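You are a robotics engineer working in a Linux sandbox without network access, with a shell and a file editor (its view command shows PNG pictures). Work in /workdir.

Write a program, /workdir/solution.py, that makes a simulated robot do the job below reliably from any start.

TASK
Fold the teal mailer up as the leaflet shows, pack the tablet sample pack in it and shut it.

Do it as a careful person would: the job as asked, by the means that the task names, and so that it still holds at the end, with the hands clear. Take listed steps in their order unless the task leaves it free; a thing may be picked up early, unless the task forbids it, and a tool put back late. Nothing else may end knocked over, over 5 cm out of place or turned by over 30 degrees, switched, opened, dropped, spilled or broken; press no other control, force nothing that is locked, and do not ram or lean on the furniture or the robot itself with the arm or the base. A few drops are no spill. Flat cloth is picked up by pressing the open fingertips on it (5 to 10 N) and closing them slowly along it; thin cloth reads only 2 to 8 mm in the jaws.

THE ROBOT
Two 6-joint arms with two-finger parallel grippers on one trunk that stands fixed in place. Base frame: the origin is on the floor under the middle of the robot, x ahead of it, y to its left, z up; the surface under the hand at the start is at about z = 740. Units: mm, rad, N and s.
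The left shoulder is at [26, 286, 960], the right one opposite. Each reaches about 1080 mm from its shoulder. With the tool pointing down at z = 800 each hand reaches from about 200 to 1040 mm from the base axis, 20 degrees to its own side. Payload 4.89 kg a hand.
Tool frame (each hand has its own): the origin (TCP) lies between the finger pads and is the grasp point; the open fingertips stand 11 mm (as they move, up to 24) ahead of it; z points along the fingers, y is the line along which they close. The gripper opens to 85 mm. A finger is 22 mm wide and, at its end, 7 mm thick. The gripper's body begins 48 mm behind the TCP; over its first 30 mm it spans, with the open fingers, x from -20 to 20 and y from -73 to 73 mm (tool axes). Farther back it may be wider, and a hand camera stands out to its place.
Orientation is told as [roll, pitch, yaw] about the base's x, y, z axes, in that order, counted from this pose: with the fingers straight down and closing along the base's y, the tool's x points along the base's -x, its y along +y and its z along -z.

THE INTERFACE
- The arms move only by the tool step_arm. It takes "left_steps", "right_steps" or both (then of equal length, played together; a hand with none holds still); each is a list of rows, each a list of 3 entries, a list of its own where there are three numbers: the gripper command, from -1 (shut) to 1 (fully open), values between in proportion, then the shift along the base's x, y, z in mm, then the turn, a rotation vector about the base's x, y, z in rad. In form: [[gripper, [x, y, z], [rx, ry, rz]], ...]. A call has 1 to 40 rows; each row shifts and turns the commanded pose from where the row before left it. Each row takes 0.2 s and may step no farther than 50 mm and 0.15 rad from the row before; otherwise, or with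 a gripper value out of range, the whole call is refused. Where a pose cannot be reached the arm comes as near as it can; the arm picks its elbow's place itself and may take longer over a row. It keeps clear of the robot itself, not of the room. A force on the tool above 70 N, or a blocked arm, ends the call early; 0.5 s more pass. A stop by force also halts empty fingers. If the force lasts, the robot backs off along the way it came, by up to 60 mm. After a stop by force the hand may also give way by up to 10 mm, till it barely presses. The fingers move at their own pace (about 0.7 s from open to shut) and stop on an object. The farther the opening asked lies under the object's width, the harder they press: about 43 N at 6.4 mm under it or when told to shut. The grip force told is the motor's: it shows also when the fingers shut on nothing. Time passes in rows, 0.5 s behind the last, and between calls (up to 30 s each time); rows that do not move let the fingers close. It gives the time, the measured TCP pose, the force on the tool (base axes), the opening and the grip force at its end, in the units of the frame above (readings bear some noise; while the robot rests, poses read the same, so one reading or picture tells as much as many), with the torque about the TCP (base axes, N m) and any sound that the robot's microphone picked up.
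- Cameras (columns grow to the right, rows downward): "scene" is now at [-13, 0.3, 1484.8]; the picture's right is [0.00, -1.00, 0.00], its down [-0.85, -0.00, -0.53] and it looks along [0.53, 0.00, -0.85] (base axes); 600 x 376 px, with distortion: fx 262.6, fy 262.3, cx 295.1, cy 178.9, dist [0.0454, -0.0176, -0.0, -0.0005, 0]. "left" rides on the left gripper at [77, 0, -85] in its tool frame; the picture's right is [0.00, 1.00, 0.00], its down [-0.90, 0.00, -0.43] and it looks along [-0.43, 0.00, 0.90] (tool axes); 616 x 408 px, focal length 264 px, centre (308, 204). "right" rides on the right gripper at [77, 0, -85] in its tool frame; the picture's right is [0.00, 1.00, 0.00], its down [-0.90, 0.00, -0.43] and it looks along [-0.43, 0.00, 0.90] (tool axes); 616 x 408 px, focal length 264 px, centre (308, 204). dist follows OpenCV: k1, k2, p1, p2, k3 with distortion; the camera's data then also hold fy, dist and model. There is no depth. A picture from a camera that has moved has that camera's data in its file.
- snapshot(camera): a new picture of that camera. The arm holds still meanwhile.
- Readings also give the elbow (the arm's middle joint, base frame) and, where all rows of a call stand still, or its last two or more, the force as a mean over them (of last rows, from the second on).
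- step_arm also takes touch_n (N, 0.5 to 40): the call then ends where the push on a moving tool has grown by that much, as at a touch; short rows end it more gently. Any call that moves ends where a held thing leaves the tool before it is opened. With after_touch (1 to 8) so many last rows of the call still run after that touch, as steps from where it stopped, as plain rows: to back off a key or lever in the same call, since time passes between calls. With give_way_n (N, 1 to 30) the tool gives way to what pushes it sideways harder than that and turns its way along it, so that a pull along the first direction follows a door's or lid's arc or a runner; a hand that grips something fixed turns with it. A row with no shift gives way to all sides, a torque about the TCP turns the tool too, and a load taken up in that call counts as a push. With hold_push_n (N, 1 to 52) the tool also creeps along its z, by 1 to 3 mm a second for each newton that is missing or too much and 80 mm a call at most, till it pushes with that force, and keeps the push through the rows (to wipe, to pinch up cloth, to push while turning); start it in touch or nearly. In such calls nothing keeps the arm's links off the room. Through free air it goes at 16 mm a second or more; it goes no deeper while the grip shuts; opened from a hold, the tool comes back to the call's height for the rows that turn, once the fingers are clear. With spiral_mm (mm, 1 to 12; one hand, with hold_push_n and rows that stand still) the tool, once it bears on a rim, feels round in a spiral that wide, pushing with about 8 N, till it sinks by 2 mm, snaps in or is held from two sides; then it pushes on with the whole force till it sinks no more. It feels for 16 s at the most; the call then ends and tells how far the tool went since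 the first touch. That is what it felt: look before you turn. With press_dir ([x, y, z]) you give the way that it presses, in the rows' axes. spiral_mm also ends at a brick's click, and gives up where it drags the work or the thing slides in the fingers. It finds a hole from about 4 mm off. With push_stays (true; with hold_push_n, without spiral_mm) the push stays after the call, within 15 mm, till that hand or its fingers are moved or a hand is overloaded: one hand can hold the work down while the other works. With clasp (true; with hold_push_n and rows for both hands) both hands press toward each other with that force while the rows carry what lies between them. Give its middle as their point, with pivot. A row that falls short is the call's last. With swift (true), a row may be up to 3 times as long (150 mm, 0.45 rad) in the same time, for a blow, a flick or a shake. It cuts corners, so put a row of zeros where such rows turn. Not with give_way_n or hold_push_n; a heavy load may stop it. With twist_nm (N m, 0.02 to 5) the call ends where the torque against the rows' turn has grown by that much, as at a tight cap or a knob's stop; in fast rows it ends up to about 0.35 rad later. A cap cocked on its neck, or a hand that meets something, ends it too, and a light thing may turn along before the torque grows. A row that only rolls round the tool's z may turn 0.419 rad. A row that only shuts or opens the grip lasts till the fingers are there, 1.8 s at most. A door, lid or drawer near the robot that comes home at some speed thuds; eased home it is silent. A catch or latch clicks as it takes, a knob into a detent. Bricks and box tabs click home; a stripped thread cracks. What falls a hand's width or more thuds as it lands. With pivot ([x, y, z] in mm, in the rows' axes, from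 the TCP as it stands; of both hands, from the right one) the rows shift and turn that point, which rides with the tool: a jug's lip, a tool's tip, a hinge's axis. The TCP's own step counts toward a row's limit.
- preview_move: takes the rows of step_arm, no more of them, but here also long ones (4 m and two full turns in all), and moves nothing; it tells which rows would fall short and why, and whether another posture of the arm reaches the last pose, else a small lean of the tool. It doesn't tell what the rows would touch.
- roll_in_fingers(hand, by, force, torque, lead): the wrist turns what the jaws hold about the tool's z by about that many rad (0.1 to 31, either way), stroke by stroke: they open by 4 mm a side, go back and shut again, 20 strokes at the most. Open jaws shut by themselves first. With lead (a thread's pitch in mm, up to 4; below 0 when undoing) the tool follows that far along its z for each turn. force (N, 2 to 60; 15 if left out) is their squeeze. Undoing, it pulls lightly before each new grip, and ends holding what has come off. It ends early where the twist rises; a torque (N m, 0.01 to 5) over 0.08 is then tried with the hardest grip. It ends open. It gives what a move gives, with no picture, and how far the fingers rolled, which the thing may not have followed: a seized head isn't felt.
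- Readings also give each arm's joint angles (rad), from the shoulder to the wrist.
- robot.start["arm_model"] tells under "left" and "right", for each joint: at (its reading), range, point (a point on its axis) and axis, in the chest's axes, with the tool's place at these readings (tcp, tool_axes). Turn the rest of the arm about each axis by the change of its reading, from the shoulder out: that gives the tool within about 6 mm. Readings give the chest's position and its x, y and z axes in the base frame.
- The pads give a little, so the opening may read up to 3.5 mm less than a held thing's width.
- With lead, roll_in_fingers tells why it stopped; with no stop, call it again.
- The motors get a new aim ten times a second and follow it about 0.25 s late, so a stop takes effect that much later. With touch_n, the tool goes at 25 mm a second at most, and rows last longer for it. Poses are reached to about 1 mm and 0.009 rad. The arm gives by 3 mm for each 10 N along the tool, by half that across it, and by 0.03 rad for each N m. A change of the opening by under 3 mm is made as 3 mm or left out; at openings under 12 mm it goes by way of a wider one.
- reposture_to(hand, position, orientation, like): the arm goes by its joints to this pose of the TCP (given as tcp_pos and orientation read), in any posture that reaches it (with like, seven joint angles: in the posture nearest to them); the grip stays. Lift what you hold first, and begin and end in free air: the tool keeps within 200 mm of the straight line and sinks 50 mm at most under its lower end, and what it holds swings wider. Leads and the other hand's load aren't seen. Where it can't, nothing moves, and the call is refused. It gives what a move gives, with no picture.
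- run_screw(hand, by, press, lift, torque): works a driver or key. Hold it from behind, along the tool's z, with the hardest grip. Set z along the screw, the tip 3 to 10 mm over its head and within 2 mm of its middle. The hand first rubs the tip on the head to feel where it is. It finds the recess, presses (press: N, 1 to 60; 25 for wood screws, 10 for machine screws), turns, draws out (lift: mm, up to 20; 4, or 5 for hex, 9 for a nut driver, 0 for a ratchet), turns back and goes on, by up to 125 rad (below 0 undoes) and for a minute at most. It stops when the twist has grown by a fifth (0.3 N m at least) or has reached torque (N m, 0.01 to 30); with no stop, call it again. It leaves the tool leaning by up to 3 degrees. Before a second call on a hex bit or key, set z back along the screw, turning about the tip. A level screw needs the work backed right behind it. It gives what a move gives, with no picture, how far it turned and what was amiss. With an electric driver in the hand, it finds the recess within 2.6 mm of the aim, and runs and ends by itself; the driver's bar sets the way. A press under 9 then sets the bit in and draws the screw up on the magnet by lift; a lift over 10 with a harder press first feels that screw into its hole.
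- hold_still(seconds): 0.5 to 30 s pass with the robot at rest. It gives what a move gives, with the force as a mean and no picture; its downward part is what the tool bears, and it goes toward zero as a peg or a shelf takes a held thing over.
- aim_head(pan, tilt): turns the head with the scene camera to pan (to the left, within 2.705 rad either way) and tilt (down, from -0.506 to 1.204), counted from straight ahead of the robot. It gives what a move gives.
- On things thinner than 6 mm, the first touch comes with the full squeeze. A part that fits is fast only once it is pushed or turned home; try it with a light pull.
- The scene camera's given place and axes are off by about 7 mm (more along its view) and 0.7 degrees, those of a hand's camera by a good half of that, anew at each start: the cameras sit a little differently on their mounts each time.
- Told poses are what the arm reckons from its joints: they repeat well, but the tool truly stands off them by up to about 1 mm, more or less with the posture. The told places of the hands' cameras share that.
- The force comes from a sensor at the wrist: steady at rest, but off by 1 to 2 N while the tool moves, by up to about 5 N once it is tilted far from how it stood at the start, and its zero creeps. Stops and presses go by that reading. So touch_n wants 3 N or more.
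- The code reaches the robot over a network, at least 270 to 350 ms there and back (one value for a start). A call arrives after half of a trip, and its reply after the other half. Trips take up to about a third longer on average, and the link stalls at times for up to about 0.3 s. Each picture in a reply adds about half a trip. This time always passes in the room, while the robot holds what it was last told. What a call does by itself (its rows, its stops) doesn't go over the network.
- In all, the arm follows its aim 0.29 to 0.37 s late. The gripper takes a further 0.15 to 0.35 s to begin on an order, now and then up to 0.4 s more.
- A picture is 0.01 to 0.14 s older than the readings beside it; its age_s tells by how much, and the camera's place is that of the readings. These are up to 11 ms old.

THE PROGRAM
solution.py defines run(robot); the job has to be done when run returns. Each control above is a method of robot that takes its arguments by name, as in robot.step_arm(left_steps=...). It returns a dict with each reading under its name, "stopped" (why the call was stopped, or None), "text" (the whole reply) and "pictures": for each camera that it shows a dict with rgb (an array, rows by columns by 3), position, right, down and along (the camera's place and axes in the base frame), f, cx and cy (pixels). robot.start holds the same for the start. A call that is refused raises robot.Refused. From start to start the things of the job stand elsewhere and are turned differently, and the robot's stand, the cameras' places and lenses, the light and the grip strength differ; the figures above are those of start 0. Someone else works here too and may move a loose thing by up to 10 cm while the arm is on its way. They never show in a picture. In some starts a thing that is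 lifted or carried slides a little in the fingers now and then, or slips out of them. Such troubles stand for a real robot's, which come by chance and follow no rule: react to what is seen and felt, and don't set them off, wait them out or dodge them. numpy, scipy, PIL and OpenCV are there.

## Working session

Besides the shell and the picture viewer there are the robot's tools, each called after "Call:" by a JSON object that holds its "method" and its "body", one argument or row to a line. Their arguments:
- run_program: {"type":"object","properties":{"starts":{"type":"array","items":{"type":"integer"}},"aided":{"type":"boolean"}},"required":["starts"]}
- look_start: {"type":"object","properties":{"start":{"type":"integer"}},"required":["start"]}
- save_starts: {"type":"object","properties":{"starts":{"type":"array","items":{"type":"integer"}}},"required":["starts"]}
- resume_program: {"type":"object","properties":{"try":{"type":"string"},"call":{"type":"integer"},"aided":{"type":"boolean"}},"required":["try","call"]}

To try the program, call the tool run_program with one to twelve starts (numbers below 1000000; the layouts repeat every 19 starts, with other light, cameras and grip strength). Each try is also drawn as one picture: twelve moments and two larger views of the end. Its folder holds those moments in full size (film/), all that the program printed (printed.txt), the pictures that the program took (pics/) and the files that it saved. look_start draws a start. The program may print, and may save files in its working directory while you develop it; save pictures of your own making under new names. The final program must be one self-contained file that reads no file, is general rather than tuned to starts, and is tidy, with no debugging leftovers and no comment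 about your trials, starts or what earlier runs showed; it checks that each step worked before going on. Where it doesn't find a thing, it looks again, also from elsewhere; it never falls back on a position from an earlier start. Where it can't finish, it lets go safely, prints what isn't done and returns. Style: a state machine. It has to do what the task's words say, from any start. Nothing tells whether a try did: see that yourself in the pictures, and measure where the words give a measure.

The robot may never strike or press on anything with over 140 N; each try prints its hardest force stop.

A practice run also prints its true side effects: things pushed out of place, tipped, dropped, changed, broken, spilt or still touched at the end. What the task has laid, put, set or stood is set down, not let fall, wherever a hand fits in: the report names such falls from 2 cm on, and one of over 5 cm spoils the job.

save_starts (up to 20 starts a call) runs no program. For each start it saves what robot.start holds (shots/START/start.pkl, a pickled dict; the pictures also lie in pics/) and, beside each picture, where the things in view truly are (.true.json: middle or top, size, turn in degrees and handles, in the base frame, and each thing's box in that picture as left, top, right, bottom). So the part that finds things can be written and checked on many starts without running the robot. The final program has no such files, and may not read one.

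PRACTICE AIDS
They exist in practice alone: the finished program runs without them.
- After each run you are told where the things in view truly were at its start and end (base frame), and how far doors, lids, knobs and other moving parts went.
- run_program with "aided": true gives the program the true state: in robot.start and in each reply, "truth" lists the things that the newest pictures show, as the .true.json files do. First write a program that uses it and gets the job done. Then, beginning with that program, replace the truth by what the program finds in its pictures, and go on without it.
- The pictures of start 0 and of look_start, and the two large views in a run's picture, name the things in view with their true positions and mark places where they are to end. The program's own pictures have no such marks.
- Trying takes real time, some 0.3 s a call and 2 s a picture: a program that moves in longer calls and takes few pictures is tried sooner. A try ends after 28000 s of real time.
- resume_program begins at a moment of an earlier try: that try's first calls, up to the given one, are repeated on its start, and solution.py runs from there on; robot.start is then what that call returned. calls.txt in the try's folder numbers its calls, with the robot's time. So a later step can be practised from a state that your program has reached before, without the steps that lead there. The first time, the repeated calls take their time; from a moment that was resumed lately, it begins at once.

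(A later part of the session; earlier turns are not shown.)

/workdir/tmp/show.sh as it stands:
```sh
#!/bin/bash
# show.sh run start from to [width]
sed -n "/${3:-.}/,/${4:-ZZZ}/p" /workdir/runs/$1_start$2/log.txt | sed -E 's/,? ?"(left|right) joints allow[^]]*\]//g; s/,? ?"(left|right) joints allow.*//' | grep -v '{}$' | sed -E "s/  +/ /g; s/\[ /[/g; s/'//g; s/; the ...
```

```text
truly, parts that move: teal mailer left inner wall turns from 90 (shut) to 0 (open) degrees: 0 at the start, 0 to 108.9 on the way, 87 at the end; teal mailer front wall turns from 90 (shut) to 0 (open) degrees: 0 at the start, 0 to 142.2 on the way, 89.1 at the end; teal mailer left wall top turns from 90 (shut) to 0 (open) degrees: 0 at the start, 0 to 98.8 on the way, 92.3 at the end; teal mailer right front ear turns from 90 (shut) to 0 (open) degrees: -0 at the start, -16.4 to 152.8 on the way, 89.5 at the end; teal mailer left back ear turns from 90 (shut) to 0 (open) degrees: 0 at the start, -58.6 to 143.9 on the way, 89.5 at the end; teal mailer left outer wall turns from 90 (shut) to 0 (open) degrees: -0 at the start, -0.2 to 90.5 on the way, 89.5 at the end; teal mailer left front ear turns from 90 (shut) to 0 (open) degrees: -0 at the start, -16.4 to 153 on the way, 89.5 at the end; teal mailer left lid wing turns from 90 (shut) to 0 (open) degrees: 0 at the start, 0 to 159.4 on the way, 91.8 at the end
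The mailer is folded, packed and shut.

start 1011: the program ran to its end; ended at 203 s after 102 calls; force stops 0; side effects: none; picture: runs/034_start1011/film.png
truly, at the start (base frame, mm): teal mailer middle [410.0, -225.0, 741.0], turned 20.0 degrees; tablet sample pack middle [315.0, 179.0, 754.0], turned -128.0 degrees; teal mailer inside top [409.0, -221.0, 743.0], turned 20.0 degrees; teal mailer right lid wing middle [449.0, -33.0, 741.0], turned to 0.0 degrees (shut 90.0, open 0.0); mailer leaflet middle [759.0, -104.0, 873.0], turned -84.0 degrees; teal mailer right back ear middle [490.0, -108.0, 741.0], turned to 0.0 degrees (shut 90.0, open 0.0); teal mailer right inner wall middle [582.0, -163.0, 741.0], turned to 0.0 degrees (shut 90.0, open 0.0); teal mailer right wall top middle [553.0, -173.0, 741.0], turned to 0.0 degrees (shut 90.0, open 0.0); wiring chart middle [717.0, -736.0, 873.0], turned -90.0 degrees; teal mailer right outer wall middle [524.0, -184.0, 741.0], turned to -0.0 degrees (shut 90.0, open 0.0); teal mailer lid middle [353.0, -69.0, 741.0], turned to -0.0 degrees (shut 90.0, open 0.0); teal mailer tuck flap middle [327.0, 5.0, 741.0], turned to -0.0 degrees (shut 90.0, open 0.0); teal mailer right front ear middle [547.0, -264.0, 741.0], turned to -0.0 degrees (shut 90.0, open 0.0); teal mailer back wall middle [382.0, -146.0, 741.0], turned to -0.0 degrees (shut 90.0, open 0.0); teal mailer front wall middle [439.0, -304.0, 741.0], turned to 0.0 degrees (shut 90.0, open 0.0); yellow plug middle [370.0, -494.0, 747.0], turned 0.0 degrees
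truly, at the end (base frame, mm): teal mailer middle [434.0, -157.0, 742.0], turned -78.0 degrees; tablet sample pack middle [270.0, 134.0, 754.0], turned -153.0 degrees; teal mailer inside top [438.0, -156.0, 743.0], turned -78.0 degrees; teal mailer right inner wall middle [470.0, -336.0, 742.0], turned to -0.0 degrees (shut 90.0, open 0.0); teal mailer left inner wall middle [397.0, 21.0, 742.0], turned to 0.2 degrees (shut 90.0, open 0.0); teal mailer right front ear middle [390.0, -283.0, 766.0], turned to -11.9 degrees (shut 90.0, open 0.0); teal mailer right wall top middle [464.0, -306.0, 742.0], turned to -0.0 degrees (shut 90.0, open 0.0); teal mailer left front ear middle [344.0, -59.0, 766.0], turned to -11.9 degrees (shut 90.0, open 0.0); teal mailer left wall top middle [403.0, -8.0, 742.0], turned to 0.1 degrees (shut 90.0, open 0.0); teal mailer right outer wall middle [458.0, -276.0, 742.0], turned to 0.1 degrees (shut 90.0, open 0.0); teal mailer left outer wall middle [409.0, -39.0, 742.0], turned to -0.0 degrees (shut 90.0, open 0.0); teal mailer right back ear middle [538.0, -253.0, 742.0], turned to 0.9 degrees (shut 90.0, open 0.0); teal mailer left back ear middle [492.0, -28.0, 742.0], turned to -0.0 degrees (shut 90.0, open 0.0); yellow plug middle [370.0, -494.0, 747.0], turned 0.0 degrees; teal mailer front wall middle [372.0, -170.0, 768.0], turned to 76.3 degrees (shut 90.0, open 0.0); red plug middle [330.0, -538.0, 747.0], turned 0.0 degrees
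truly, parts that move: teal mailer right lid wing turns from 90 (shut) to 0 (open) degrees: 0 at the start, 0 to 0 on the way, -0 at the end; teal mailer right back ear turns from 90 (shut) to 0 (open) degrees: 0 at the start, 0 to 1.4 on the way, 0.9 at the end; teal mailer right inner wall turns from 90 (shut) to 0 (open) degrees: 0 at the start, -0.1 to 0 on the way, -0 at the end; teal mailer right wall top turns from 90 (shut) to 0 (open) degrees: 0 at the start, -0.1 to 0 on the way, -0 at the end; teal mailer right outer wall turns from 90 (shut) to 0 (open) degrees: -0 at the start, -0 to 0.4 on the way, 0.1 at the end; teal mailer lid turns from 90 (shut) to 0 (open) degrees: -0 at the start, -0.4 to -0 on the way, -0.3 at the end; teal mailer tuck flap turns from 90 (shut) to 0 (open) degrees: -0 at the start, -0 to -0 on the way, -0 at the end; teal mailer right front ear turns from 90 (shut) to 0 (open) degrees: -0 at the start, -27.7 to -0 on the way, -11.9 at the end
Step 'turn_blank': the mailer does not show as expected.
Step 'turn_blank': the mailer does not show as expected.
Not done: the step 'turn_blank' and all that follows it.

start 1014: the program ran to its end; ended at 576 s after 249 calls; force stops 0; side effects: none; picture: runs/034_start1014/film.png
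truly, at the start (base frame, mm): teal mailer middle [457.0, -170.0, 741.0], turned -108.0 degrees; tablet sample pack middle [594.0, 111.0, 754.0], turned 74.0 degrees; teal mailer inside top [461.0, -171.0, 743.0], turned -108.0 degrees; teal mailer right lid wing middle [587.0, -318.0, 741.0], turned to 0.0 degrees (shut 90.0, open 0.0); teal mailer right back ear middle [502.0, -304.0, 741.0], turned to 0.0 degrees (shut 90.0, open 0.0); yellow plug middle [520.0, -494.0, 747.0], turned 0.0 degrees; teal mailer lid middle [616.0, -220.0, 741.0], turned to -0.0 degrees (shut 90.0, open 0.0); teal mailer tuck flap middle [691.0, -244.0, 741.0], turned to -0.0 degrees (shut 90.0, open 0.0); teal mailer back wall middle [538.0, -195.0, 741.0], turned to -0.0 degrees (shut 90.0, open 0.0); green plug middle [440.0, -494.0, 747.0], turned 0.0 degrees; red plug middle [480.0, -538.0, 747.0], turned 0.0 degrees; teal mailer right wall top middle [412.0, -315.0, 741.0], turned to 0.0 degrees (shut 90.0, open 0.0); teal mailer right outer wall middle [421.0, -285.0, 741.0], turned to -0.0 degrees (shut 90.0, open 0.0); teal mailer right inner wall middle [403.0, -344.0, 741.0], turned to 0.0 degrees (shut 90.0, open 0.0); teal mailer left inner wall middle [512.0, 4.0, 741.0], turned to 0.0 degrees (shut 90.0, open 0.0); teal mailer left wall top middle [503.0, -25.0, 741.0], turned to 0.0 degrees (shut 90.0, open 0.0)
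truly, at the end (base frame, mm): teal mailer left wall top middle [501.0, 35.0, 796.0], turned to 92.4 degrees (shut 90.0, open 0.0); teal mailer right wall top middle [499.0, -145.0, 796.0], turned to 93.1 degrees (shut 90.0, open 0.0); teal mailer left outer wall middle [501.0, 39.0, 769.0], turned to 89.5 degrees (shut 90.0, open 0.0); teal mailer right outer wall middle [499.0, -148.0, 769.0], turned to 89.5 degrees (shut 90.0, open 0.0); teal mailer left inner wall middle [501.0, 32.0, 769.0], turned to 86.9 degrees (shut 90.0, open 0.0); teal mailer right inner wall middle [499.0, -141.0, 769.0], turned to 86.2 degrees (shut 90.0, open 0.0); teal mailer right lid wing middle [499.0, -135.0, 774.0], turned to 94.6 degrees (shut 90.0, open 0.0); teal mailer left lid wing middle [501.0, 25.0, 774.0], turned to 97.7 degrees (shut 90.0, open 0.0); teal mailer lid middle [500.0, -55.0, 794.0], turned to 91.0 degrees (shut 90.0, open 0.0); teal mailer front wall middle [443.0, -54.0, 769.0], turned to 89.1 degrees (shut 90.0, open 0.0); teal mailer tuck flap middle [446.0, -54.0, 768.0], turned to 88.5 degrees (shut 90.0, open 0.0); teal mailer back wall middle [556.0, -56.0, 769.0], turned to 91.3 degrees (shut 90.0, open 0.0); green plug middle [440.0, -494.0, 747.0], turned 0.0 degrees; yellow plug middle [520.0, -494.0, 747.0], turned 0.0 degrees; red plug middle [480.0, -538.0, 747.0], turned 0.0 degrees; blue plug middle [400.0, -538.0, 747.0], turned 0.0 degrees
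truly, parts that move: teal mailer right lid wing turns from 90 (shut) to 0 (open) degrees: 0 at the start, 0 to 163.9 on the way, 94.6 at the end; teal mailer right back ear turns from 90 (shut) to 0 (open) degrees: 0 at the start, -53.6 to 151.7 on the way, 89.5 at the end; teal mailer lid turns from 90 (shut) to 0 (open) degrees: -0 at the start, -18.3 to 91.2 on the way, 91 at the end; teal mailer tuck flap turns from 90 (shut) to 0 (open) degrees: -0 at the start, -0 to 117.7 on the way, 88.5 at the end; teal mailer back wall turns from 90 (shut) to 0 (open) degrees: -0 at the start, -0 to 154.9 on the way, 91.3 at the end; teal mailer right wall top turns from 90 (shut) to 0 (open) degrees: 0 at the start, -0.1 to 99.3 on the way, 93.1 at the end; teal mailer right outer wall turns from 90 (shut) to 0 (open) degrees: -0 at the start, -0 to 90.5 on the way, 89.5 at the end; teal mailer right inner wall turns from 90 (shut) to 0 (open) degrees: 0 at the start, 0 to 110.4 on the way, 86.2 at the end
The mailer is folded, packed and shut.

start 1016: the program ran to its end; ended at 555 s after 242 calls; force stops 0; side effects: none; picture: runs/034_start1016/film.png
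truly, at the start (base frame, mm): teal mailer middle [416.0, -155.0, 741.0], turned -73.0 degrees; tablet sample pack middle [496.0, 113.0, 754.0], turned 18.0 degrees; teal mailer inside top [420.0, -154.0, 743.0], turned -73.0 degrees; teal mailer right back ear middle [528.0, -241.0, 741.0], turned to 0.0 degrees (shut 90.0, open 0.0); teal mailer right inner wall middle [468.0, -329.0, 741.0], turned to 0.0 degrees (shut 90.0, open 0.0); teal mailer right wall top middle [459.0, -300.0, 741.0], turned to 0.0 degrees (shut 90.0, open 0.0); teal mailer right outer wall middle [451.0, -271.0, 741.0], turned to -0.0 degrees (shut 90.0, open 0.0); teal mailer right lid wing middle [606.0, -204.0, 741.0], turned to 0.0 degrees (shut 90.0, open 0.0); teal mailer left lid wing middle [547.0, -9.0, 741.0], turned to 0.0 degrees (shut 90.0, open 0.0); yellow plug middle [420.0, -444.0, 747.0], turned 0.0 degrees; teal mailer right front ear middle [370.0, -288.0, 741.0], turned to -0.0 degrees (shut 90.0, open 0.0); teal mailer back wall middle [496.0, -131.0, 741.0], turned to -0.0 degrees (shut 90.0, open 0.0); teal mailer lid middle [575.0, -107.0, 741.0], turned to -0.0 degrees (shut 90.0, open 0.0); teal mailer left back ear middle [462.0, -21.0, 741.0], turned to 0.0 degrees (shut 90.0, open 0.0); mailer leaflet middle [781.0, -103.0, 873.0], turned -78.0 degrees; teal mailer tuck flap middle [651.0, -84.0, 741.0], turned to -0.0 degrees (shut 90.0, open 0.0)
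truly, at the end (base frame, mm): teal mailer left wall top middle [472.0, 144.0, 796.0], turned to 93.4 degrees (shut 90.0, open 0.0); teal mailer right wall top middle [477.0, -36.0, 796.0], turned to 92.7 degrees (shut 90.0, open 0.0); teal mailer left outer wall middle [472.0, 147.0, 769.0], turned to 89.5 degrees (shut 90.0, open 0.0); teal mailer right outer wall middle [477.0, -40.0, 769.0], turned to 89.5 degrees (shut 90.0, open 0.0); teal mailer left lid wing middle [472.0, 135.0, 774.0], turned to 92.5 degrees (shut 90.0, open 0.0); teal mailer left inner wall middle [472.0, 140.0, 769.0], turned to 85.9 degrees (shut 90.0, open 0.0); teal mailer right inner wall middle [477.0, -33.0, 769.0], turned to 86.6 degrees (shut 90.0, open 0.0); teal mailer right lid wing middle [477.0, -27.0, 774.0], turned to 94.1 degrees (shut 90.0, open 0.0); teal mailer lid middle [475.0, 54.0, 794.0], turned to 91.2 degrees (shut 90.0, open 0.0); teal mailer front wall middle [417.0, 52.0, 769.0], turned to 89.2 degrees (shut 90.0, open 0.0); teal mailer tuck flap middle [420.0, 52.0, 768.0], turned to 88.4 degrees (shut 90.0, open 0.0); teal mailer back wall middle [530.0, 55.0, 769.0], turned to 91.2 degrees (shut 90.0, open 0.0); mailer leaflet middle [782.0, -103.0, 873.0], turned -78.0 degrees; yellow plug middle [420.0, -444.0, 747.0], turned 0.0 degrees; green plug middle [340.0, -444.0, 747.0], turned 0.0 degrees; red plug middle [380.0, -488.0, 747.0], turned 0.0 degrees
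truly, parts that move: teal mailer right back ear turns from 90 (shut) to 0 (open) degrees: 0 at the start, -58.8 to 150 on the way, 89.5 at the end; teal mailer right inner wall turns from 90 (shut) to 0 (open) degrees: 0 at the start, 0 to 104.3 on the way, 86.6 at the end; teal mailer right wall top turns from 90 (shut) to 0 (open) degrees: 0 at the start, 0 to 98.3 on the way, 92.7 at the end; teal mailer right outer wall turns from 90 (shut) to 0 (open) degrees: -0 at the start, -0 to 90.5 on the way, 89.5 at the end; teal mailer right lid wing turns from 90 (shut) to 0 (open) degrees: 0 at the start, 0 to 162.8 on the way, 94.1 at the end; teal mailer left lid wing turns from 90 (shut) to 0 (open) degrees: 0 at the start, 0 to 160.5 on the way, 92.5 at the end; teal mailer right front ear turns from 90 (shut) to 0 (open) degrees: -0 at the start, -14.2 to 152.2 on the way, 89.5 at the end; teal mailer back wall turns from 90 (shut) to 0 (open) degrees: -0 at the start, -0 to 156.3 on the way, 91.2 at the end
The mailer is folded, packed and shut.

start 1017: the program ran to its end; ended at 609 s after 265 calls; force stops 0; side effects: none; picture: runs/034_start1017/film.png
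truly, at the start (base frame, mm): teal mailer middle [399.0, -222.0, 741.0], turned -79.0 degrees; tablet sample pack middle [402.0, 102.0, 754.0], turned 131.0 degrees; teal mailer inside top [403.0, -221.0, 743.0], turned -79.0 degrees; teal mailer right inner wall middle [434.0, -401.0, 741.0], turned to 0.0 degrees (shut 90.0, open 0.0); teal mailer right wall top middle [429.0, -371.0, 741.0], turned to 0.0 degrees (shut 90.0, open 0.0); teal mailer right back ear middle [503.0, -319.0, 741.0], turned to 0.0 degrees (shut 90.0, open 0.0); teal mailer right outer wall middle [423.0, -341.0, 741.0], turned to -0.0 degrees (shut 90.0, open 0.0); yellow plug middle [470.0, -544.0, 747.0], turned 0.0 degrees; teal mailer right lid wing middle [583.0, -290.0, 741.0], turned to 0.0 degrees (shut 90.0, open 0.0); teal mailer right front ear middle [340.0, -351.0, 741.0], turned to -0.0 degrees (shut 90.0, open 0.0); green plug middle [390.0, -544.0, 747.0], turned 0.0 degrees; teal mailer left lid wing middle [544.0, -90.0, 741.0], turned to 0.0 degrees (shut 90.0, open 0.0); red plug middle [430.0, -588.0, 747.0], turned 0.0 degrees; teal mailer back wall middle [482.0, -206.0, 741.0], turned to -0.0 degrees (shut 90.0, open 0.0); teal mailer left back ear middle [458.0, -94.0, 741.0], turned to 0.0 degrees (shut 90.0, open 0.0); teal mailer lid middle [563.0, -190.0, 741.0], turned to -0.0 degrees (shut 90.0, open 0.0)
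truly, at the end (base frame, mm): teal mailer right wall top middle [474.0, -178.0, 796.0], turned to 93.5 degrees (shut 90.0, open 0.0); teal mailer left wall top middle [466.0, 2.0, 796.0], turned to 92.5 degrees (shut 90.0, open 0.0); teal mailer right outer wall middle [474.0, -181.0, 769.0], turned to 89.5 degrees (shut 90.0, open 0.0); teal mailer left outer wall middle [466.0, 6.0, 769.0], turned to 89.5 degrees (shut 90.0, open 0.0); teal mailer right inner wall middle [473.0, -174.0, 769.0], turned to 85.8 degrees (shut 90.0, open 0.0); teal mailer right lid wing middle [473.0, -169.0, 774.0], turned to 93.6 degrees (shut 90.0, open 0.0); teal mailer left inner wall middle [466.0, -2.0, 769.0], turned to 86.8 degrees (shut 90.0, open 0.0); teal mailer left lid wing middle [466.0, -8.0, 774.0], turned to 97.2 degrees (shut 90.0, open 0.0); teal mailer lid middle [470.0, -88.0, 794.0], turned to 91.1 degrees (shut 90.0, open 0.0); teal mailer front wall middle [413.0, -90.0, 769.0], turned to 89.1 degrees (shut 90.0, open 0.0); teal mailer tuck flap middle [416.0, -90.0, 768.0], turned to 88.5 degrees (shut 90.0, open 0.0); teal mailer back wall middle [525.0, -85.0, 769.0], turned to 91.3 degrees (shut 90.0, open 0.0); yellow plug middle [470.0, -544.0, 747.0], turned 0.0 degrees; green plug middle [390.0, -544.0, 747.0], turned 0.0 degrees; red plug middle [430.0, -588.0, 747.0], turned 0.0 degrees; blue plug middle [350.0, -588.0, 747.0], turned 0.0 degrees
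truly, parts that move: teal mailer right inner wall turns from 90 (shut) to 0 (open) degrees: 0 at the start, 0 to 102.8 on the way, 85.8 at the end; teal mailer right wall top turns from 90 (shut) to 0 (open) degrees: 0 at the start, 0 to 99.3 on the way, 93.5 at the end; teal mailer right back ear turns from 90 (shut) to 0 (open) degrees: 0 at the start, -60.5 to 152.2 on the way, 89.5 at the end; teal mailer right outer wall turns from 90 (shut) to 0 (open) degrees: -0 at the start, -0 to 90.5 on the way, 89.5 at the end; teal mailer right lid wing turns from 90 (shut) to 0 (open) degrees: 0 at the start, 0 to 162.1 on the way, 93.6 at the end; teal mailer right front ear turns from 90 (shut) to 0 (open) degrees: -0 at the start, -17.4 to 153.2 on the way, 89.5 at the end; teal mailer left lid wing turns from 90 (shut) to 0 (open) degrees: 0 at the start, 0 to 168.3 on the way, 97.2 at the end; teal mailer back wall turns from 90 (shut) to 0 (open) degrees: -0 at the start, -0 to 156.9 on the way, 91.3 at the end
Step 'park_pack': stopped in row 2 (left hand): the held thing left the tool; the commanded pose is now the measured one.
The mailer is folded, packed and shut.

start 1018: the program ran to its end; ended at 537 s after 239 calls; force stops 0; side effects: none; picture: runs/034_start1018/film.png
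truly, at the start (base frame, mm): teal mailer middle [472.0, -124.0, 741.0], turned -54.0 degrees; tablet sample pack middle [439.0, 252.0, 754.0], turned -119.0 degrees; teal mailer inside top [475.0, -122.0, 743.0], turned -54.0 degrees; teal mailer right outer wall middle [543.0, -222.0, 741.0], turned to -0.0 degrees (shut 90.0, open 0.0); teal mailer right wall top middle [561.0, -247.0, 741.0], turned to 0.0 degrees (shut 90.0, open 0.0); teal mailer right inner wall middle [579.0, -272.0, 741.0], turned to 0.0 degrees (shut 90.0, open 0.0); teal mailer right front ear middle [472.0, -266.0, 741.0], turned to -0.0 degrees (shut 90.0, open 0.0); teal mailer right back ear middle [606.0, -169.0, 741.0], turned to 0.0 degrees (shut 90.0, open 0.0); teal mailer left lid wing middle [547.0, 57.0, 741.0], turned to 0.0 degrees (shut 90.0, open 0.0); teal mailer front wall middle [404.0, -174.0, 741.0], turned to 0.0 degrees (shut 90.0, open 0.0); teal mailer back wall middle [540.0, -75.0, 741.0], turned to -0.0 degrees (shut 90.0, open 0.0); yellow plug middle [470.0, -394.0, 747.0], turned 0.0 degrees; teal mailer right lid wing middle [667.0, -108.0, 741.0], turned to 0.0 degrees (shut 90.0, open 0.0); teal mailer tuck flap middle [670.0, 20.0, 741.0], turned to -0.0 degrees (shut 90.0, open 0.0); teal mailer left back ear middle [471.0, 17.0, 741.0], turned to 0.0 degrees (shut 90.0, open 0.0); teal mailer lid middle [606.0, -27.0, 741.0], turned to -0.0 degrees (shut 90.0, open 0.0)
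truly, at the end (base frame, mm): teal mailer left wall top middle [492.0, 158.0, 796.0], turned to 92.7 degrees (shut 90.0, open 0.0); teal mailer right wall top middle [488.0, -23.0, 796.0], turned to 93.0 degrees (shut 90.0, open 0.0); teal mailer left outer wall middle [492.0, 161.0, 769.0], turned to 89.5 degrees (shut 90.0, open 0.0); teal mailer right outer wall middle [488.0, -26.0, 769.0], turned to 89.5 degrees (shut 90.0, open 0.0); teal mailer left inner wall middle [492.0, 154.0, 769.0], turned to 86.6 degrees (shut 90.0, open 0.0); teal mailer right inner wall middle [488.0, -19.0, 769.0], turned to 86.3 degrees (shut 90.0, open 0.0); teal mailer right lid wing middle [488.0, -13.0, 774.0], turned to 93.8 degrees (shut 90.0, open 0.0); teal mailer left lid wing middle [492.0, 147.0, 774.0], turned to 95.9 degrees (shut 90.0, open 0.0); teal mailer lid middle [491.0, 67.0, 794.0], turned to 91.0 degrees (shut 90.0, open 0.0); teal mailer front wall middle [433.0, 69.0, 769.0], turned to 89.1 degrees (shut 90.0, open 0.0); teal mailer tuck flap middle [436.0, 69.0, 768.0], turned to 88.5 degrees (shut 90.0, open 0.0); teal mailer back wall middle [546.0, 66.0, 769.0], turned to 91.3 degrees (shut 90.0, open 0.0); yellow plug middle [470.0, -394.0, 747.0], turned 0.0 degrees; green plug middle [390.0, -394.0, 747.0], turned 0.0 degrees; red plug middle [430.0, -438.0, 747.0], turned 0.0 degrees; blue plug middle [350.0, -438.0, 747.0], turned 0.0 degrees
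truly, parts that move: teal mailer right outer wall turns from 90 (shut) to 0 (open) degrees: -0 at the start, -0 to 90.5 on the way, 89.5 at the end; teal mailer right wall top turns from 90 (shut) to 0 (open) degrees: 0 at the start, 0 to 98.1 on the way, 93 at the end; teal mailer right inner wall turns from 90 (shut) to 0 (open) degrees: 0 at the start, 0 to 109.1 on the way, 86.3 at the end; teal mailer right front ear turns from 90 (shut) to 0 (open) degrees: -0 at the start, -14.6 to 152.3 on the way, 89.5 at the end; teal mailer right back ear turns from 90 (shut) to 0 (open) degrees: 0 at the start, -56 to 149.6 on the way, 89.5 at the end; teal mailer left lid wing turns from 90 (shut) to 0 (open) degrees: 0 at the start, 0 to 166.1 on the way, 95.9 at the end; teal mailer front wall turns from 90 (shut) to 0 (open) degrees: 0 at the start, 0 to 141.8 on the way, 89.1 at the end; teal mailer back wall turns from 90 (shut) to 0 (open) degrees: -0 at the start, -0.1 to 155.6 on the way, 91.3 at the end
The mailer is folded, packed and shut.

start 1019: the program ran to its end; ended at 527 s after 228 calls; force stops 0; side effects: none; picture: runs/034_start1019/film.png
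truly, at the start (base frame, mm): teal mailer middle [592.0, -79.0, 741.0], turned -7.0 degrees; tablet sample pack middle [735.0, 254.0, 754.0], turned 100.0 degrees; teal mailer inside top [593.0, -75.0, 743.0], turned -7.0 degrees; teal mailer front wall middle [582.0, -162.0, 741.0], turned to 0.0 degrees (shut 90.0, open 0.0); teal mailer left front ear middle [469.0, -147.0, 741.0], turned to -0.0 degrees (shut 90.0, open 0.0); teal mailer left outer wall middle [472.0, -65.0, 741.0], turned to -0.0 degrees (shut 90.0, open 0.0); teal mailer left lid wing middle [511.0, 100.0, 741.0], turned to 0.0 degrees (shut 90.0, open 0.0); teal mailer tuck flap middle [622.0, 164.0, 741.0], turned to -0.0 degrees (shut 90.0, open 0.0); teal mailer left wall top middle [442.0, -61.0, 741.0], turned to 0.0 degrees (shut 90.0, open 0.0); teal mailer lid middle [612.0, 86.0, 741.0], turned to -0.0 degrees (shut 90.0, open 0.0); teal mailer right front ear middle [696.0, -175.0, 741.0], turned to -0.0 degrees (shut 90.0, open 0.0); yellow plug middle [520.0, -394.0, 747.0], turned 0.0 degrees; teal mailer left inner wall middle [412.0, -57.0, 741.0], turned to 0.0 degrees (shut 90.0, open 0.0); green plug middle [440.0, -394.0, 747.0], turned 0.0 degrees; teal mailer left back ear middle [488.0, 17.0, 741.0], turned to 0.0 degrees (shut 90.0, open 0.0); teal mailer right outer wall middle [713.0, -93.0, 741.0], turned to -0.0 degrees (shut 90.0, open 0.0)
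truly, at the end (base frame, mm): teal mailer right wall top middle [499.0, -45.0, 796.0], turned to 93.4 degrees (shut 90.0, open 0.0); teal mailer left wall top middle [502.0, 135.0, 796.0], turned to 92.4 degrees (shut 90.0, open 0.0); teal mailer right outer wall middle [499.0, -49.0, 769.0], turned to 89.5 degrees (shut 90.0, open 0.0); teal mailer left outer wall middle [502.0, 138.0, 769.0], turned to 89.5 degrees (shut 90.0, open 0.0); teal mailer right inner wall middle [499.0, -41.0, 769.0], turned to 85.8 degrees (shut 90.0, open 0.0); teal mailer right lid wing middle [500.0, -35.0, 774.0], turned to 95.3 degrees (shut 90.0, open 0.0); teal mailer left inner wall middle [502.0, 131.0, 769.0], turned to 86.8 degrees (shut 90.0, open 0.0); teal mailer left lid wing middle [502.0, 125.0, 774.0], turned to 94.9 degrees (shut 90.0, open 0.0); teal mailer lid middle [501.0, 45.0, 794.0], turned to 91.3 degrees (shut 90.0, open 0.0); teal mailer front wall middle [444.0, 46.0, 769.0], turned to 89.3 degrees (shut 90.0, open 0.0); teal mailer tuck flap middle [447.0, 46.0, 768.0], turned to 88.2 degrees (shut 90.0, open 0.0); teal mailer back wall middle [557.0, 44.0, 769.0], turned to 91.1 degrees (shut 90.0, open 0.0); green plug middle [440.0, -394.0, 747.0], turned 0.0 degrees; yellow plug middle [520.0, -394.0, 747.0], turned 0.0 degrees; red plug middle [480.0, -438.0, 747.0], turned 0.0 degrees; blue plug middle [400.0, -438.0, 747.0], turned 0.0 degrees
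truly, parts that move: teal mailer front wall turns from 90 (shut) to 0 (open) degrees: 0 at the start, 0 to 143.4 on the way, 89.3 at the end; teal mailer left front ear turns from 90 (shut) to 0 (open) degrees: -0 at the start, -19.7 to 151.6 on the way, 89.5 at the end; teal mailer left outer wall turns from 90 (shut) to 0 (open) degrees: -0 at the start, -0.1 to 90.5 on the way, 89.5 at the end; teal mailer left lid wing turns from 90 (shut) to 0 (open) degrees: 0 at the start, 0 to 164.3 on the way, 94.9 at the end; teal mailer tuck flap turns from 90 (shut) to 0 (open) degrees: -0 at the start, -0 to 113.7 on the way, 88.2 at the end; teal mailer left wall top turns from 90 (shut) to 0 (open) degrees: 0 at the start, -0.6 to 98.2 on the way, 92.4 at the end; teal mailer lid turns from 90 (shut) to 0 (open) degrees: -0 at the start, -19.6 to 91.3 on the way, 91.3 at the end; teal mailer right front ear turns from 90 (shut) to 0 (open) degrees: -0 at the start, -19.7 to 153.2 on the way, 89.5 at the end
The mailer is folded, packed and shut.

start 1020: the program ran to its end; ended at 586 s after 244 calls; force stops 0; side effects: none; picture: runs/034_start1020/film.png
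truly, at the start (base frame, mm): teal mailer middle [405.0, -184.0, 741.0], turned -149.0 degrees; tablet sample pack middle [553.0, 48.0, 754.0], turned -144.0 degrees; teal mailer inside top [407.0, -187.0, 743.0], turned -149.0 degrees; teal mailer left front ear middle [460.0, -53.0, 741.0], turned to -0.0 degrees (shut 90.0, open 0.0); teal mailer left inner wall middle [560.0, -89.0, 741.0], turned to 0.0 degrees (shut 90.0, open 0.0); teal mailer tuck flap middle [532.0, -393.0, 741.0], turned to -0.0 degrees (shut 90.0, open 0.0); teal mailer left wall top middle [534.0, -105.0, 741.0], turned to 0.0 degrees (shut 90.0, open 0.0); yellow plug middle [420.0, -544.0, 747.0], turned 0.0 degrees; teal mailer left outer wall middle [508.0, -121.0, 741.0], turned to -0.0 degrees (shut 90.0, open 0.0); red plug middle [380.0, -588.0, 747.0], turned 0.0 degrees; teal mailer lid middle [491.0, -326.0, 741.0], turned to -0.0 degrees (shut 90.0, open 0.0); teal mailer right lid wing middle [404.0, -380.0, 741.0], turned to 0.0 degrees (shut 90.0, open 0.0); green plug middle [340.0, -544.0, 747.0], turned 0.0 degrees; teal mailer left lid wing middle [579.0, -274.0, 741.0], turned to 0.0 degrees (shut 90.0, open 0.0); teal mailer left back ear middle [545.0, -195.0, 741.0], turned to 0.0 degrees (shut 90.0, open 0.0); teal mailer front wall middle [361.0, -112.0, 741.0], turned to 0.0 degrees (shut 90.0, open 0.0)
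truly, at the end (base frame, mm): teal mailer left wall top middle [477.0, 41.0, 796.0], turned to 92.7 degrees (shut 90.0, open 0.0); teal mailer right wall top middle [473.0, -140.0, 796.0], turned to 92.6 degrees (shut 90.0, open 0.0); teal mailer left outer wall middle [477.0, 44.0, 769.0], turned to 89.5 degrees (shut 90.0, open 0.0); teal mailer right outer wall middle [473.0, -143.0, 769.0], turned to 89.5 degrees (shut 90.0, open 0.0); teal mailer left inner wall middle [477.0, 37.0, 769.0], turned to 86.6 degrees (shut 90.0, open 0.0); teal mailer left lid wing middle [477.0, 30.0, 774.0], turned to 97.0 degrees (shut 90.0, open 0.0); teal mailer right inner wall middle [473.0, -136.0, 769.0], turned to 86.6 degrees (shut 90.0, open 0.0); teal mailer right lid wing middle [474.0, -130.0, 774.0], turned to 95.1 degrees (shut 90.0, open 0.0); teal mailer lid middle [476.0, -50.0, 794.0], turned to 91.2 degrees (shut 90.0, open 0.0); teal mailer front wall middle [418.0, -48.0, 769.0], turned to 89.3 degrees (shut 90.0, open 0.0); teal mailer tuck flap middle [421.0, -48.0, 768.0], turned to 88.3 degrees (shut 90.0, open 0.0); teal mailer back wall middle [531.0, -51.0, 769.0], turned to 91.1 degrees (shut 90.0, open 0.0); yellow plug middle [420.0, -544.0, 747.0], turned 0.0 degrees; green plug middle [340.0, -544.0, 747.0], turned 0.0 degrees; mailer leaflet middle [820.0, -265.0, 873.0], turned -87.0 degrees; red plug middle [380.0, -588.0, 747.0], turned 0.0 degrees
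truly, parts that move: teal mailer left front ear turns from 90 (shut) to 0 (open) degrees: -0 at the start, -16.6 to 152.6 on the way, 89.5 at the end; teal mailer left inner wall turns from 90 (shut) to 0 (open) degrees: 0 at the start, 0 to 102 on the way, 86.6 at the end; teal mailer tuck flap turns from 90 (shut) to 0 (open) degrees: -0 at the start, -0 to 119.3 on the way, 88.3 at the end; teal mailer left wall top turns from 90 (shut) to 0 (open) degrees: 0 at the start, -0.6 to 99 on the way, 92.7 at the end; teal mailer left outer wall turns from 90 (shut) to 0 (open) degrees: -0 at the start, -0 to 90.5 on the way, 89.5 at the end; teal mailer lid turns from 90 (shut) to 0 (open) degrees: -0 at the start, -16.3 to 91.4 on the way, 91.2 at the end; teal mailer right lid wing turns from 90 (shut) to 0 (open) degrees: 0 at the start, 0 to 164.7 on the way, 95.1 at the end; teal mailer left lid wing turns from 90 (shut) to 0 (open) degrees: 0 at the start, 0 to 167.5 on the way, 97 at the end
The mailer is folded, packed and shut.

start 1023: the program ran to its end; ended at 558 s after 249 calls; force stops 0; side effects: none; picture: runs/034_start1023/film.png
truly, at the start (base frame, mm): teal mailer middle [500.0, -203.0, 741.0], turned -31.0 degrees; tablet sample pack middle [427.0, 134.0, 754.0], turned -51.0 degrees; teal mailer inside top [502.0, -199.0, 743.0], turned -31.0 degrees; teal mailer left lid wing middle [500.0, -7.0, 741.0], turned to 0.0 degrees (shut 90.0, open 0.0); teal mailer tuck flap middle [628.0, 6.0, 741.0], turned to -0.0 degrees (shut 90.0, open 0.0); teal mailer right front ear middle [555.0, -333.0, 741.0], turned to -0.0 degrees (shut 90.0, open 0.0); teal mailer lid middle [587.0, -61.0, 741.0], turned to -0.0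 degrees (shut 90.0, open 0.0); teal mailer front wall middle [456.0, -274.0, 741.0], turned to 0.0 degrees (shut 90.0, open 0.0); teal mailer right outer wall middle [603.0, -266.0, 741.0], turned to -0.0 degrees (shut 90.0, open 0.0); teal mailer right wall top middle [629.0, -282.0, 741.0], turned to 0.0 degrees (shut 90.0, open 0.0); teal mailer right inner wall middle [655.0, -298.0, 741.0], turned to 0.0 degrees (shut 90.0, open 0.0); yellow plug middle [420.0, -494.0, 747.0], turned 0.0 degrees; teal mailer left back ear middle [445.0, -72.0, 741.0], turned to 0.0 degrees (shut 90.0, open 0.0); red plug middle [380.0, -538.0, 747.0], turned 0.0 degrees; teal mailer back wall middle [544.0, -131.0, 741.0], turned to -0.0 degrees (shut 90.0, open 0.0); green plug middle [340.0, -494.0, 747.0], turned 0.0 degrees
truly, at the end (base frame, mm): teal mailer right wall top middle [483.0, -86.0, 796.0], turned to 93.2 degrees (shut 90.0, open 0.0); teal mailer left wall top middle [485.0, 94.0, 796.0], turned to 92.2 degrees (shut 90.0, open 0.0); teal mailer right outer wall middle [483.0, -90.0, 769.0], turned to 89.5 degrees (shut 90.0, open 0.0); teal mailer left outer wall middle [485.0, 98.0, 769.0], turned to 89.5 degrees (shut 90.0, open 0.0); teal mailer right lid wing middle [483.0, -77.0, 774.0], turned to 93.8 degrees (shut 90.0, open 0.0); teal mailer right inner wall middle [483.0, -82.0, 769.0], turned to 86.0 degrees (shut 90.0, open 0.0); teal mailer left inner wall middle [485.0, 90.0, 769.0], turned to 87.1 degrees (shut 90.0, open 0.0); teal mailer left lid wing middle [485.0, 85.0, 774.0], turned to 94.1 degrees (shut 90.0, open 0.0); teal mailer lid middle [485.0, 4.0, 794.0], turned to 91.2 degrees (shut 90.0, open 0.0); teal mailer front wall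 middle [427.0, 5.0, 769.0], turned to 89.3 degrees (shut 90.0, open 0.0); teal mailer tuck flap middle [430.0, 5.0, 768.0], turned to 88.3 degrees (shut 90.0, open 0.0); teal mailer back wall middle [540.0, 3.0, 769.0], turned to 91.1 degrees (shut 90.0, open 0.0); yellow plug middle [420.0, -494.0, 747.0], turned 0.0 degrees; green plug middle [340.0, -494.0, 747.0], turned 0.0 degrees; red plug middle [380.0, -538.0, 747.0], turned 0.0 degrees; mailer leaflet middle [823.0, -71.0, 873.0], turned -86.0 degrees
truly, parts that move: teal mailer left lid wing turns from 90 (shut) to 0 (open) degrees: 0 at the start, 0 to 163.3 on the way, 94.1 at the end; teal mailer tuck flap turns from 90 (shut) to 0 (open) degrees: -0 at the start, -0 to 117.2 on the way, 88.3 at the end; teal mailer right front ear turns from 90 (shut) to 0 (open) degrees: -0 at the start, -15 to 151.2 on the way, 89.5 at the end; teal mailer lid turns from 90 (shut) to 0 (open) degrees: -0 at the start, -14.8 to 91.3 on the way, 91.2 at the end; teal mailer front wall turns from 90 (shut) to 0 (open) degrees: 0 at the start, 0 to 141.9 on the way, 89.3 at the end; teal mailer right outer wall turns from 90 (shut) to 0 (open) degrees: -0 at the start, -0 to 90.5 on the way, 89.5 at the end; teal mailer right wall top turns from 90 (shut) to 0 (open) degrees: 0 at the start, 0 to 99.3 on the way, 93.2 at the end; teal mailer right inner wall turns from 90 (shut) to 0 (open) degrees: 0 at the start, 0 to 107.2 on the way, 86 at the end
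The mailer is folded, packed and shut.

start 1025: the program ran to its end; ended at 578 s after 250 calls; force stops 0; side effects: none; picture: runs/034_start1025/film.png
truly, at the start (base frame, mm): teal mailer middle [420.0, -144.0, 741.0], turned -125.0 degrees; tablet sample pack middle [575.0, 94.0, 754.0], turned -133.0 degrees; teal mailer inside top [423.0, -146.0, 743.0], turned -125.0 degrees; teal mailer lid middle [556.0, -239.0, 741.0], turned to -0.0 degrees (shut 90.0, open 0.0); teal mailer right lid wing middle [499.0, -323.0, 741.0], turned to 0.0 degrees (shut 90.0, open 0.0); teal mailer back wall middle [489.0, -192.0, 741.0], turned to -0.0 degrees (shut 90.0, open 0.0); teal mailer tuck flap middle [621.0, -284.0, 741.0], turned to -0.0 degrees (shut 90.0, open 0.0); teal mailer right back ear middle [422.0, -285.0, 741.0], turned to 0.0 degrees (shut 90.0, open 0.0); teal mailer left lid wing middle [616.0, -156.0, 741.0], turned to 0.0 degrees (shut 90.0, open 0.0); teal mailer left inner wall middle [524.0, 6.0, 741.0], turned to 0.0 degrees (shut 90.0, open 0.0); teal mailer right outer wall middle [351.0, -243.0, 741.0], turned to -0.0 degrees (shut 90.0, open 0.0); teal mailer left wall top middle [507.0, -19.0, 741.0], turned to 0.0 degrees (shut 90.0, open 0.0); teal mailer left back ear middle [553.0, -97.0, 741.0], turned to 0.0 degrees (shut 90.0, open 0.0); teal mailer right wall top middle [333.0, -268.0, 741.0], turned to 0.0 degrees (shut 90.0, open 0.0); teal mailer left outer wall middle [489.0, -44.0, 741.0], turned to -0.0 degrees (shut 90.0, open 0.0); teal mailer right inner wall middle [316.0, -293.0, 741.0], turned to 0.0 degrees (shut 90.0, open 0.0)
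truly, at the end (base frame, mm): teal mailer right wall top middle [483.0, -168.0, 796.0], turned to 93.8 degrees (shut 90.0, open 0.0); teal mailer left wall top middle [481.0, 13.0, 796.0], turned to 92.4 degrees (shut 90.0, open 0.0); teal mailer right outer wall middle [483.0, -171.0, 769.0], turned to 89.5 degrees (shut 90.0, open 0.0); teal mailer left outer wall middle [481.0, 16.0, 769.0], turned to 89.5 degrees (shut 90.0, open 0.0); teal mailer right inner wall middle [483.0, -164.0, 769.0], turned to 85.5 degrees (shut 90.0, open 0.0); teal mailer right lid wing middle [483.0, -158.0, 774.0], turned to 95.0 degrees (shut 90.0, open 0.0); teal mailer left inner wall middle [481.0, 9.0, 769.0], turned to 86.8 degrees (shut 90.0, open 0.0); teal mailer left lid wing middle [481.0, 3.0, 774.0], turned to 94.5 degrees (shut 90.0, open 0.0); teal mailer lid middle [482.0, -77.0, 794.0], turned to 91.2 degrees (shut 90.0, open 0.0); teal mailer front wall middle [425.0, -78.0, 769.0], turned to 89.3 degrees (shut 90.0, open 0.0); teal mailer tuck flap middle [428.0, -78.0, 768.0], turned to 88.3 degrees (shut 90.0, open 0.0); teal mailer back wall middle [538.0, -77.0, 769.0], turned to 91.1 degrees (shut 90.0, open 0.0); yellow plug middle [470.0, -544.0, 747.0], turned 0.0 degrees; green plug middle [390.0, -544.0, 747.0], turned 0.0 degrees; red plug middle [430.0, -588.0, 747.0], turned 0.0 degrees; blue plug middle [350.0, -588.0, 747.0], turned 0.0 degrees
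truly, parts that move: teal mailer lid turns from 90 (shut) to 0 (open) degrees: -0 at the start, -20.5 to 91.2 on the way, 91.2 at the end; teal mailer right lid wing turns from 90 (shut) to 0 (open) degrees: 0 at the start, 0 to 164.6 on the way, 95 at the end; teal mailer back wall turns from 90 (shut) to 0 (open) degrees: -0 at the start, -0 to 158.8 on the way, 91.1 at the end; teal mailer tuck flap turns from 90 (shut) to 0 (open) degrees: -0 at the start, -0 to 117.6 on the way, 88.3 at the end; teal mailer right back ear turns from 90 (shut) to 0 (open) degrees: 0 at the start, -66.7 to 150.3 on the way, 89.5 at the end; teal mailer left lid wing turns from 90 (shut) to 0 (open) degrees: 0 at the start, 0 to 163.8 on the way, 94.5 at the end; teal mailer left inner wall turns from 90 (shut) to 0 (open) degrees: 0 at the start, 0 to 109.3 on the way, 86.8 at the end; teal mailer right outer wall turns from 90 (shut) to 0 (open) degrees: -0 at the start, -0 to 90.5 on the way, 89.5 at the end
The mailer is folded, packed and shut.
```

```bash
cd /workdir; tail -n 5 runs/034_*/printed.txt | cut -c1-200
```

```text
==> runs/034_start1007/printed.txt <==
Step 'pack': the pack is not between the fingers.
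The mailer is folded, packed and shut.

==> runs/034_start1008/printed.txt <==
The mailer is folded, packed and shut.

==> runs/034_start1010/printed.txt <==
The mailer is folded, packed and shut.

==> runs/034_start1011/printed.txt <==
Step 'turn_blank': the mailer does not show as expected.
Step 'turn_blank': the mailer does not show as expected.
Not done: the step 'turn_blank' and all that follows it.

==> runs/034_start1014/printed.txt <==
The mailer is folded, packed and shut.

==> runs/034_start1016/printed.txt <==
The mailer is folded, packed and shut.

==> runs/034_start1017/printed.txt <==
Step 'park_pack': stopped in row 2 (left hand): the held thing left the tool; the commanded pose is now the measured one.
The mailer is folded, packed and shut.

==> runs/034_start1018/printed.txt <==
The mailer is folded, packed and shut.

==> runs/034_start1019/printed.txt <==
The mailer is folded, packed and shut.

==> runs/034_start1020/printed.txt <==
The mailer is folded, packed and shut.

==> runs/034_start1023/printed.txt <==
The mailer is folded, packed and shut.

==> runs/034_start1025/printed.txt <==
The mailer is folded, packed and shut.
```

View /workdir/runs/034_start1011/film.png

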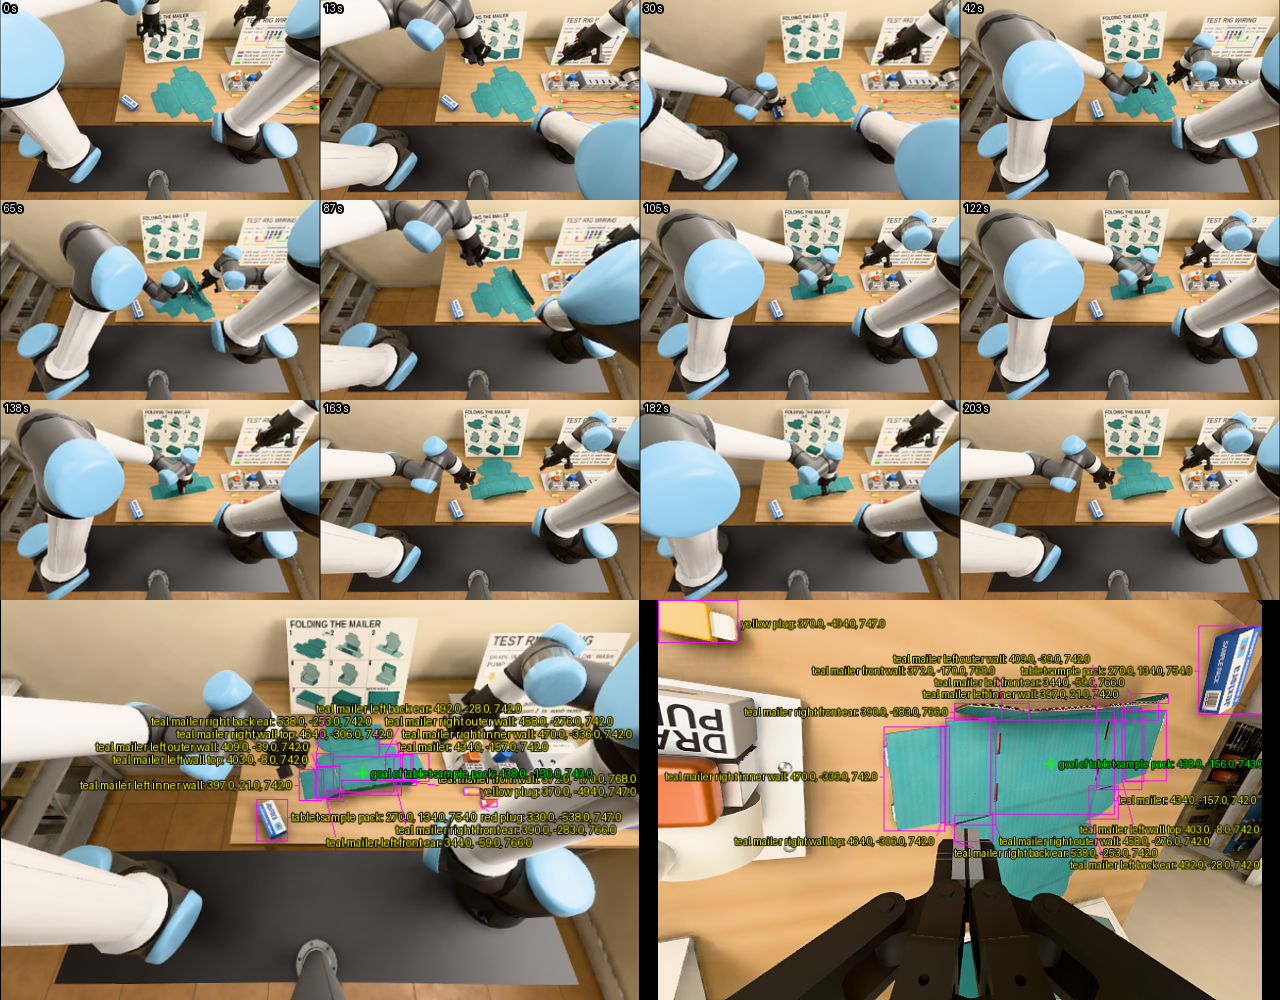

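```bash
cd /workdir; cat runs/034_start1011/calls.txt | awk '{printf "%s:%s:%s ", $1,$2,substr($4,1,4)}'; echo; ls runs/034_start1011/pics | grep png | tr '\n' ' '; tmp/show.sh 030 4 . =back_crease 200 | head -40
```

```text
1:1.3:step 2:1.7:snap 3:7.2:step 4:7.7:snap 5:8.3:snap 6:8.9:snap 7:12.3:step 8:12.7:snap 9:13.3:snap 10:13.9:snap 11:22.0:step 12:22.4:snap 13:23.1:snap 14:27.1:step 15:29.7:step 16:32.4:step 17:35.1:step 18:35.6:snap 19:36.2:snap 20:36.8:snap 21:42.1:step 22:42.5:snap 23:43.0:snap 24:43.6:snap 25:47.4:step 26:49.1:step 27:51.4:step 28:53.9:step 29:57.1:step 30:59.2:step 31:64.9:step 32:70.9:hold 33:74.3:step 34:75.9:step 35:80.7:step 36:81.2:snap 37:81.7:snap 38:82.3:snap 39:86.7:step 40:89.5:step 41:90.0:snap 42:90.6:snap 43:91.2:snap 44:95.0:step 45:102.5:step 46:104.9:step 47:105.3:snap 48:105.9:snap 49:106.4:snap 50:109.8:step 51:112.4:step 52:112.8:snap 53:113.4:snap 54:114.2:snap 55:118.0:step 56:119.8:step 57:121.9:step 58:122.3:snap 59:123.0:snap 60:123.6:snap 61:127.0:step 62:129.5:step 63:129.9:snap 64:130.5:snap 65:131.1:snap 66:136.0:step 67:137.8:step 68:140.0:step 69:140.4:snap 70:141.0:snap 71:141.7:snap 72:145.1:step 73:146.9:step 74:147.3:snap 75:147.9:snap 76:148.5:snap 77:154.3:step 78:156.0:step 79:158.7:step 80:162.3:step 81:162.8:snap 82:163.3:snap 83:163.9:snap 84:168.4:step 85:172.1:step 86:172.5:snap 87:173.1:snap 88:173.8:snap 89:180.8:step 90:182.5:step 91:185.2:step 92:188.8:step 93:189.3:snap 94:189.9:snap 95:190.5:snap 96:194.7:step 97:196.4:step 98:199.2:step 99:201.2:step 100:201.5:snap 101:202.2:snap 102:202.8:snap 
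000_left.png 000_right.png 000_scene.png 002_scene.png 005_scene.png 006_left.png 007_right.png 009_scene.png 010_left.png 011_right.png 014_scene.png 015_left.png 022_scene.png 023_left.png 024_right.png 027_scene.png 028_left.png 029_right.png 046_scene.png 047_left.png 048_right.png 052_scene.png 053_left.png 054_right.png 059_scene.png 060_left.png 061_right.png 065_scene.png 066_left.png 067_right.png 072_scene.png 073_left.png 074_right.png 078_scene.png 079_left.png 080_right.png 085_scene.png 086_left.png 087_right.png 090_scene.png 091_left.png 092_right.png 098_scene.png 099_left.png 100_right.png 104_scene.png 105_left.png 106_right.png 112_scene.png 113_left.png 114_right.png 120_scene.png 121_left.png 122_right.png =survey #0
 see scene [-2. 4.9] 0.5 232 5 
 see scene [-1.6 -0. ] -0.3 232 6 
 see scene [-1.6 -0. ] -0.3 233 4 
 see left [-1.6 -0. ] -0.3 232 4 
 see right [-1.6 -0. ] -0.3 194 24 
 see scene [-1.6 -0. ] -0.3 233 5 
 see left [-1.6 -0. ] -0.3 222 8 
 see right [-1.6 -0. ] -0.3 208 12 
 pack True 1.69 [-0.8 -0.3 14. ] -2.0
 11.7 work right [([320.0, -145.0, 740.0], -80.0), ([460.0, 0.0, 740.0], -90.0)] l[1,0,1] w0 r[1,0,0] w0 [-2 0 1] 0 0 
 11.7 =park_pack #10 l[1,0,1] w0 r[1,0,0] w0 [-2 0 1] 0 0 
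 pack True 1.69 [-0.8 -0.3 14. ] -2.0
 11.7 margin -15 25 [280. 180. 740.] l[1,0,1] w0 r[1,0,0] w0 [-2 0 1] 0 0 
 pack True 1.61 [0.5 -0.3 14. ] 0.0
 27.5 picked l[0,1,-2] w52 r[0,0,0] w0 [-2 0 1] 0 0 
 see 1 [-2. 0.] -0.3 664 21 
 36.8 =park_pack #20 l[1,1,0] w0 r[0,0,1] w0 [-2 0 1] 0 0 
 pack True 1.71 [0.4 -0.1 14. ] -2.0
 36.8 margin 25 25 [280. 180. 740.] l[1,1,0] w0 r[0,0,1] w0 [-2 0 1] 0 0 
 36.8 =front_wall #20 l[1,1,0] w0 r[0,0,1] w0 [-2 0 1] 0 0 
 see 1 [-1.3 -0.3] -0.1 352 46 
 51.2 table l[0,4,26] w0 r[-1,-1,7] w41 [0 -1 1] 0 0 
 53.4 edge l[-1,5,27] w0 r[-3,-11,1] w42 [0 -1 1] 0 0 
 53.4 -0.1 -0.9 l[-1,5,27] w0 r[-3,-11,1] w42 [0 -1 1] 0 0 
 56.4 creased l[0,8,28] w0 r[-4,-16,9] w44 [-1 1 1] 0 0 F=45
 58.3 let go l[0,7,27] w0 r[-1,0,0] w40 [-1 1 1] 0 0 F=18
 63.8 over l[0,6,26] w0 r[-3,-6,14] w0 [0 0 1] 0 0 F=143 Lfe=-17 Rfe=-17
 69.6 held l[0,6,27] w0 r[-1,-4,11] w0 [0 0 1] 0 0 F=145 Lfe=-25 Rfe=-25
 73.5 front up l[1,0,2] w0 r[0,-1,0] w0 [0 0 2] 0 0 F=85 Lfe=-10 Rfe=-10
 see 1 [-1.1 -0.4] -0.4 637 61 
 77.2 =park_pack #38 l[0,0,0] w0 r[0,-1,0] w0 [-1 0 2] 0 0 F=85 Lfe=-10
 pack True 1.7 [0.1 0.2 14. ] -2.0
 77.2 margin 25 25 [280. 180. 740.] l[0,0,0] w0 r[0,-1,0] w0 [-1 0 2] 0 0 F=85 Lfe=-10
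 77.2 =turn_blank #38 l[0,0,0] w0 r[0,-1,0] w0 [-1 0 2] 0 0 F=85 Lfe=-10
 see 1 [-0.4 0.2] -0.4 481 30 
 90.6 gripped l[0,1,1] w3 r[0,0,0] w0 [-1 -2 2] 0 0 F=90 Lfe=-10 Rfe=-10
 97.0 carried l[-1,0,0] w3 r[1,1,0] w0 [0 0 2] 0 0 F=90 Lfe=-10 Rfe=-10
 see 1 [0.2 -2. ] -0.3 305 18 F 85/90
 99.2 =back_wall #49 l[-1,-1,0] w3 r[0,1,0] w0 [0 -2 2] 0 0 F=90 Lfe=-10 Rfe=-10
```

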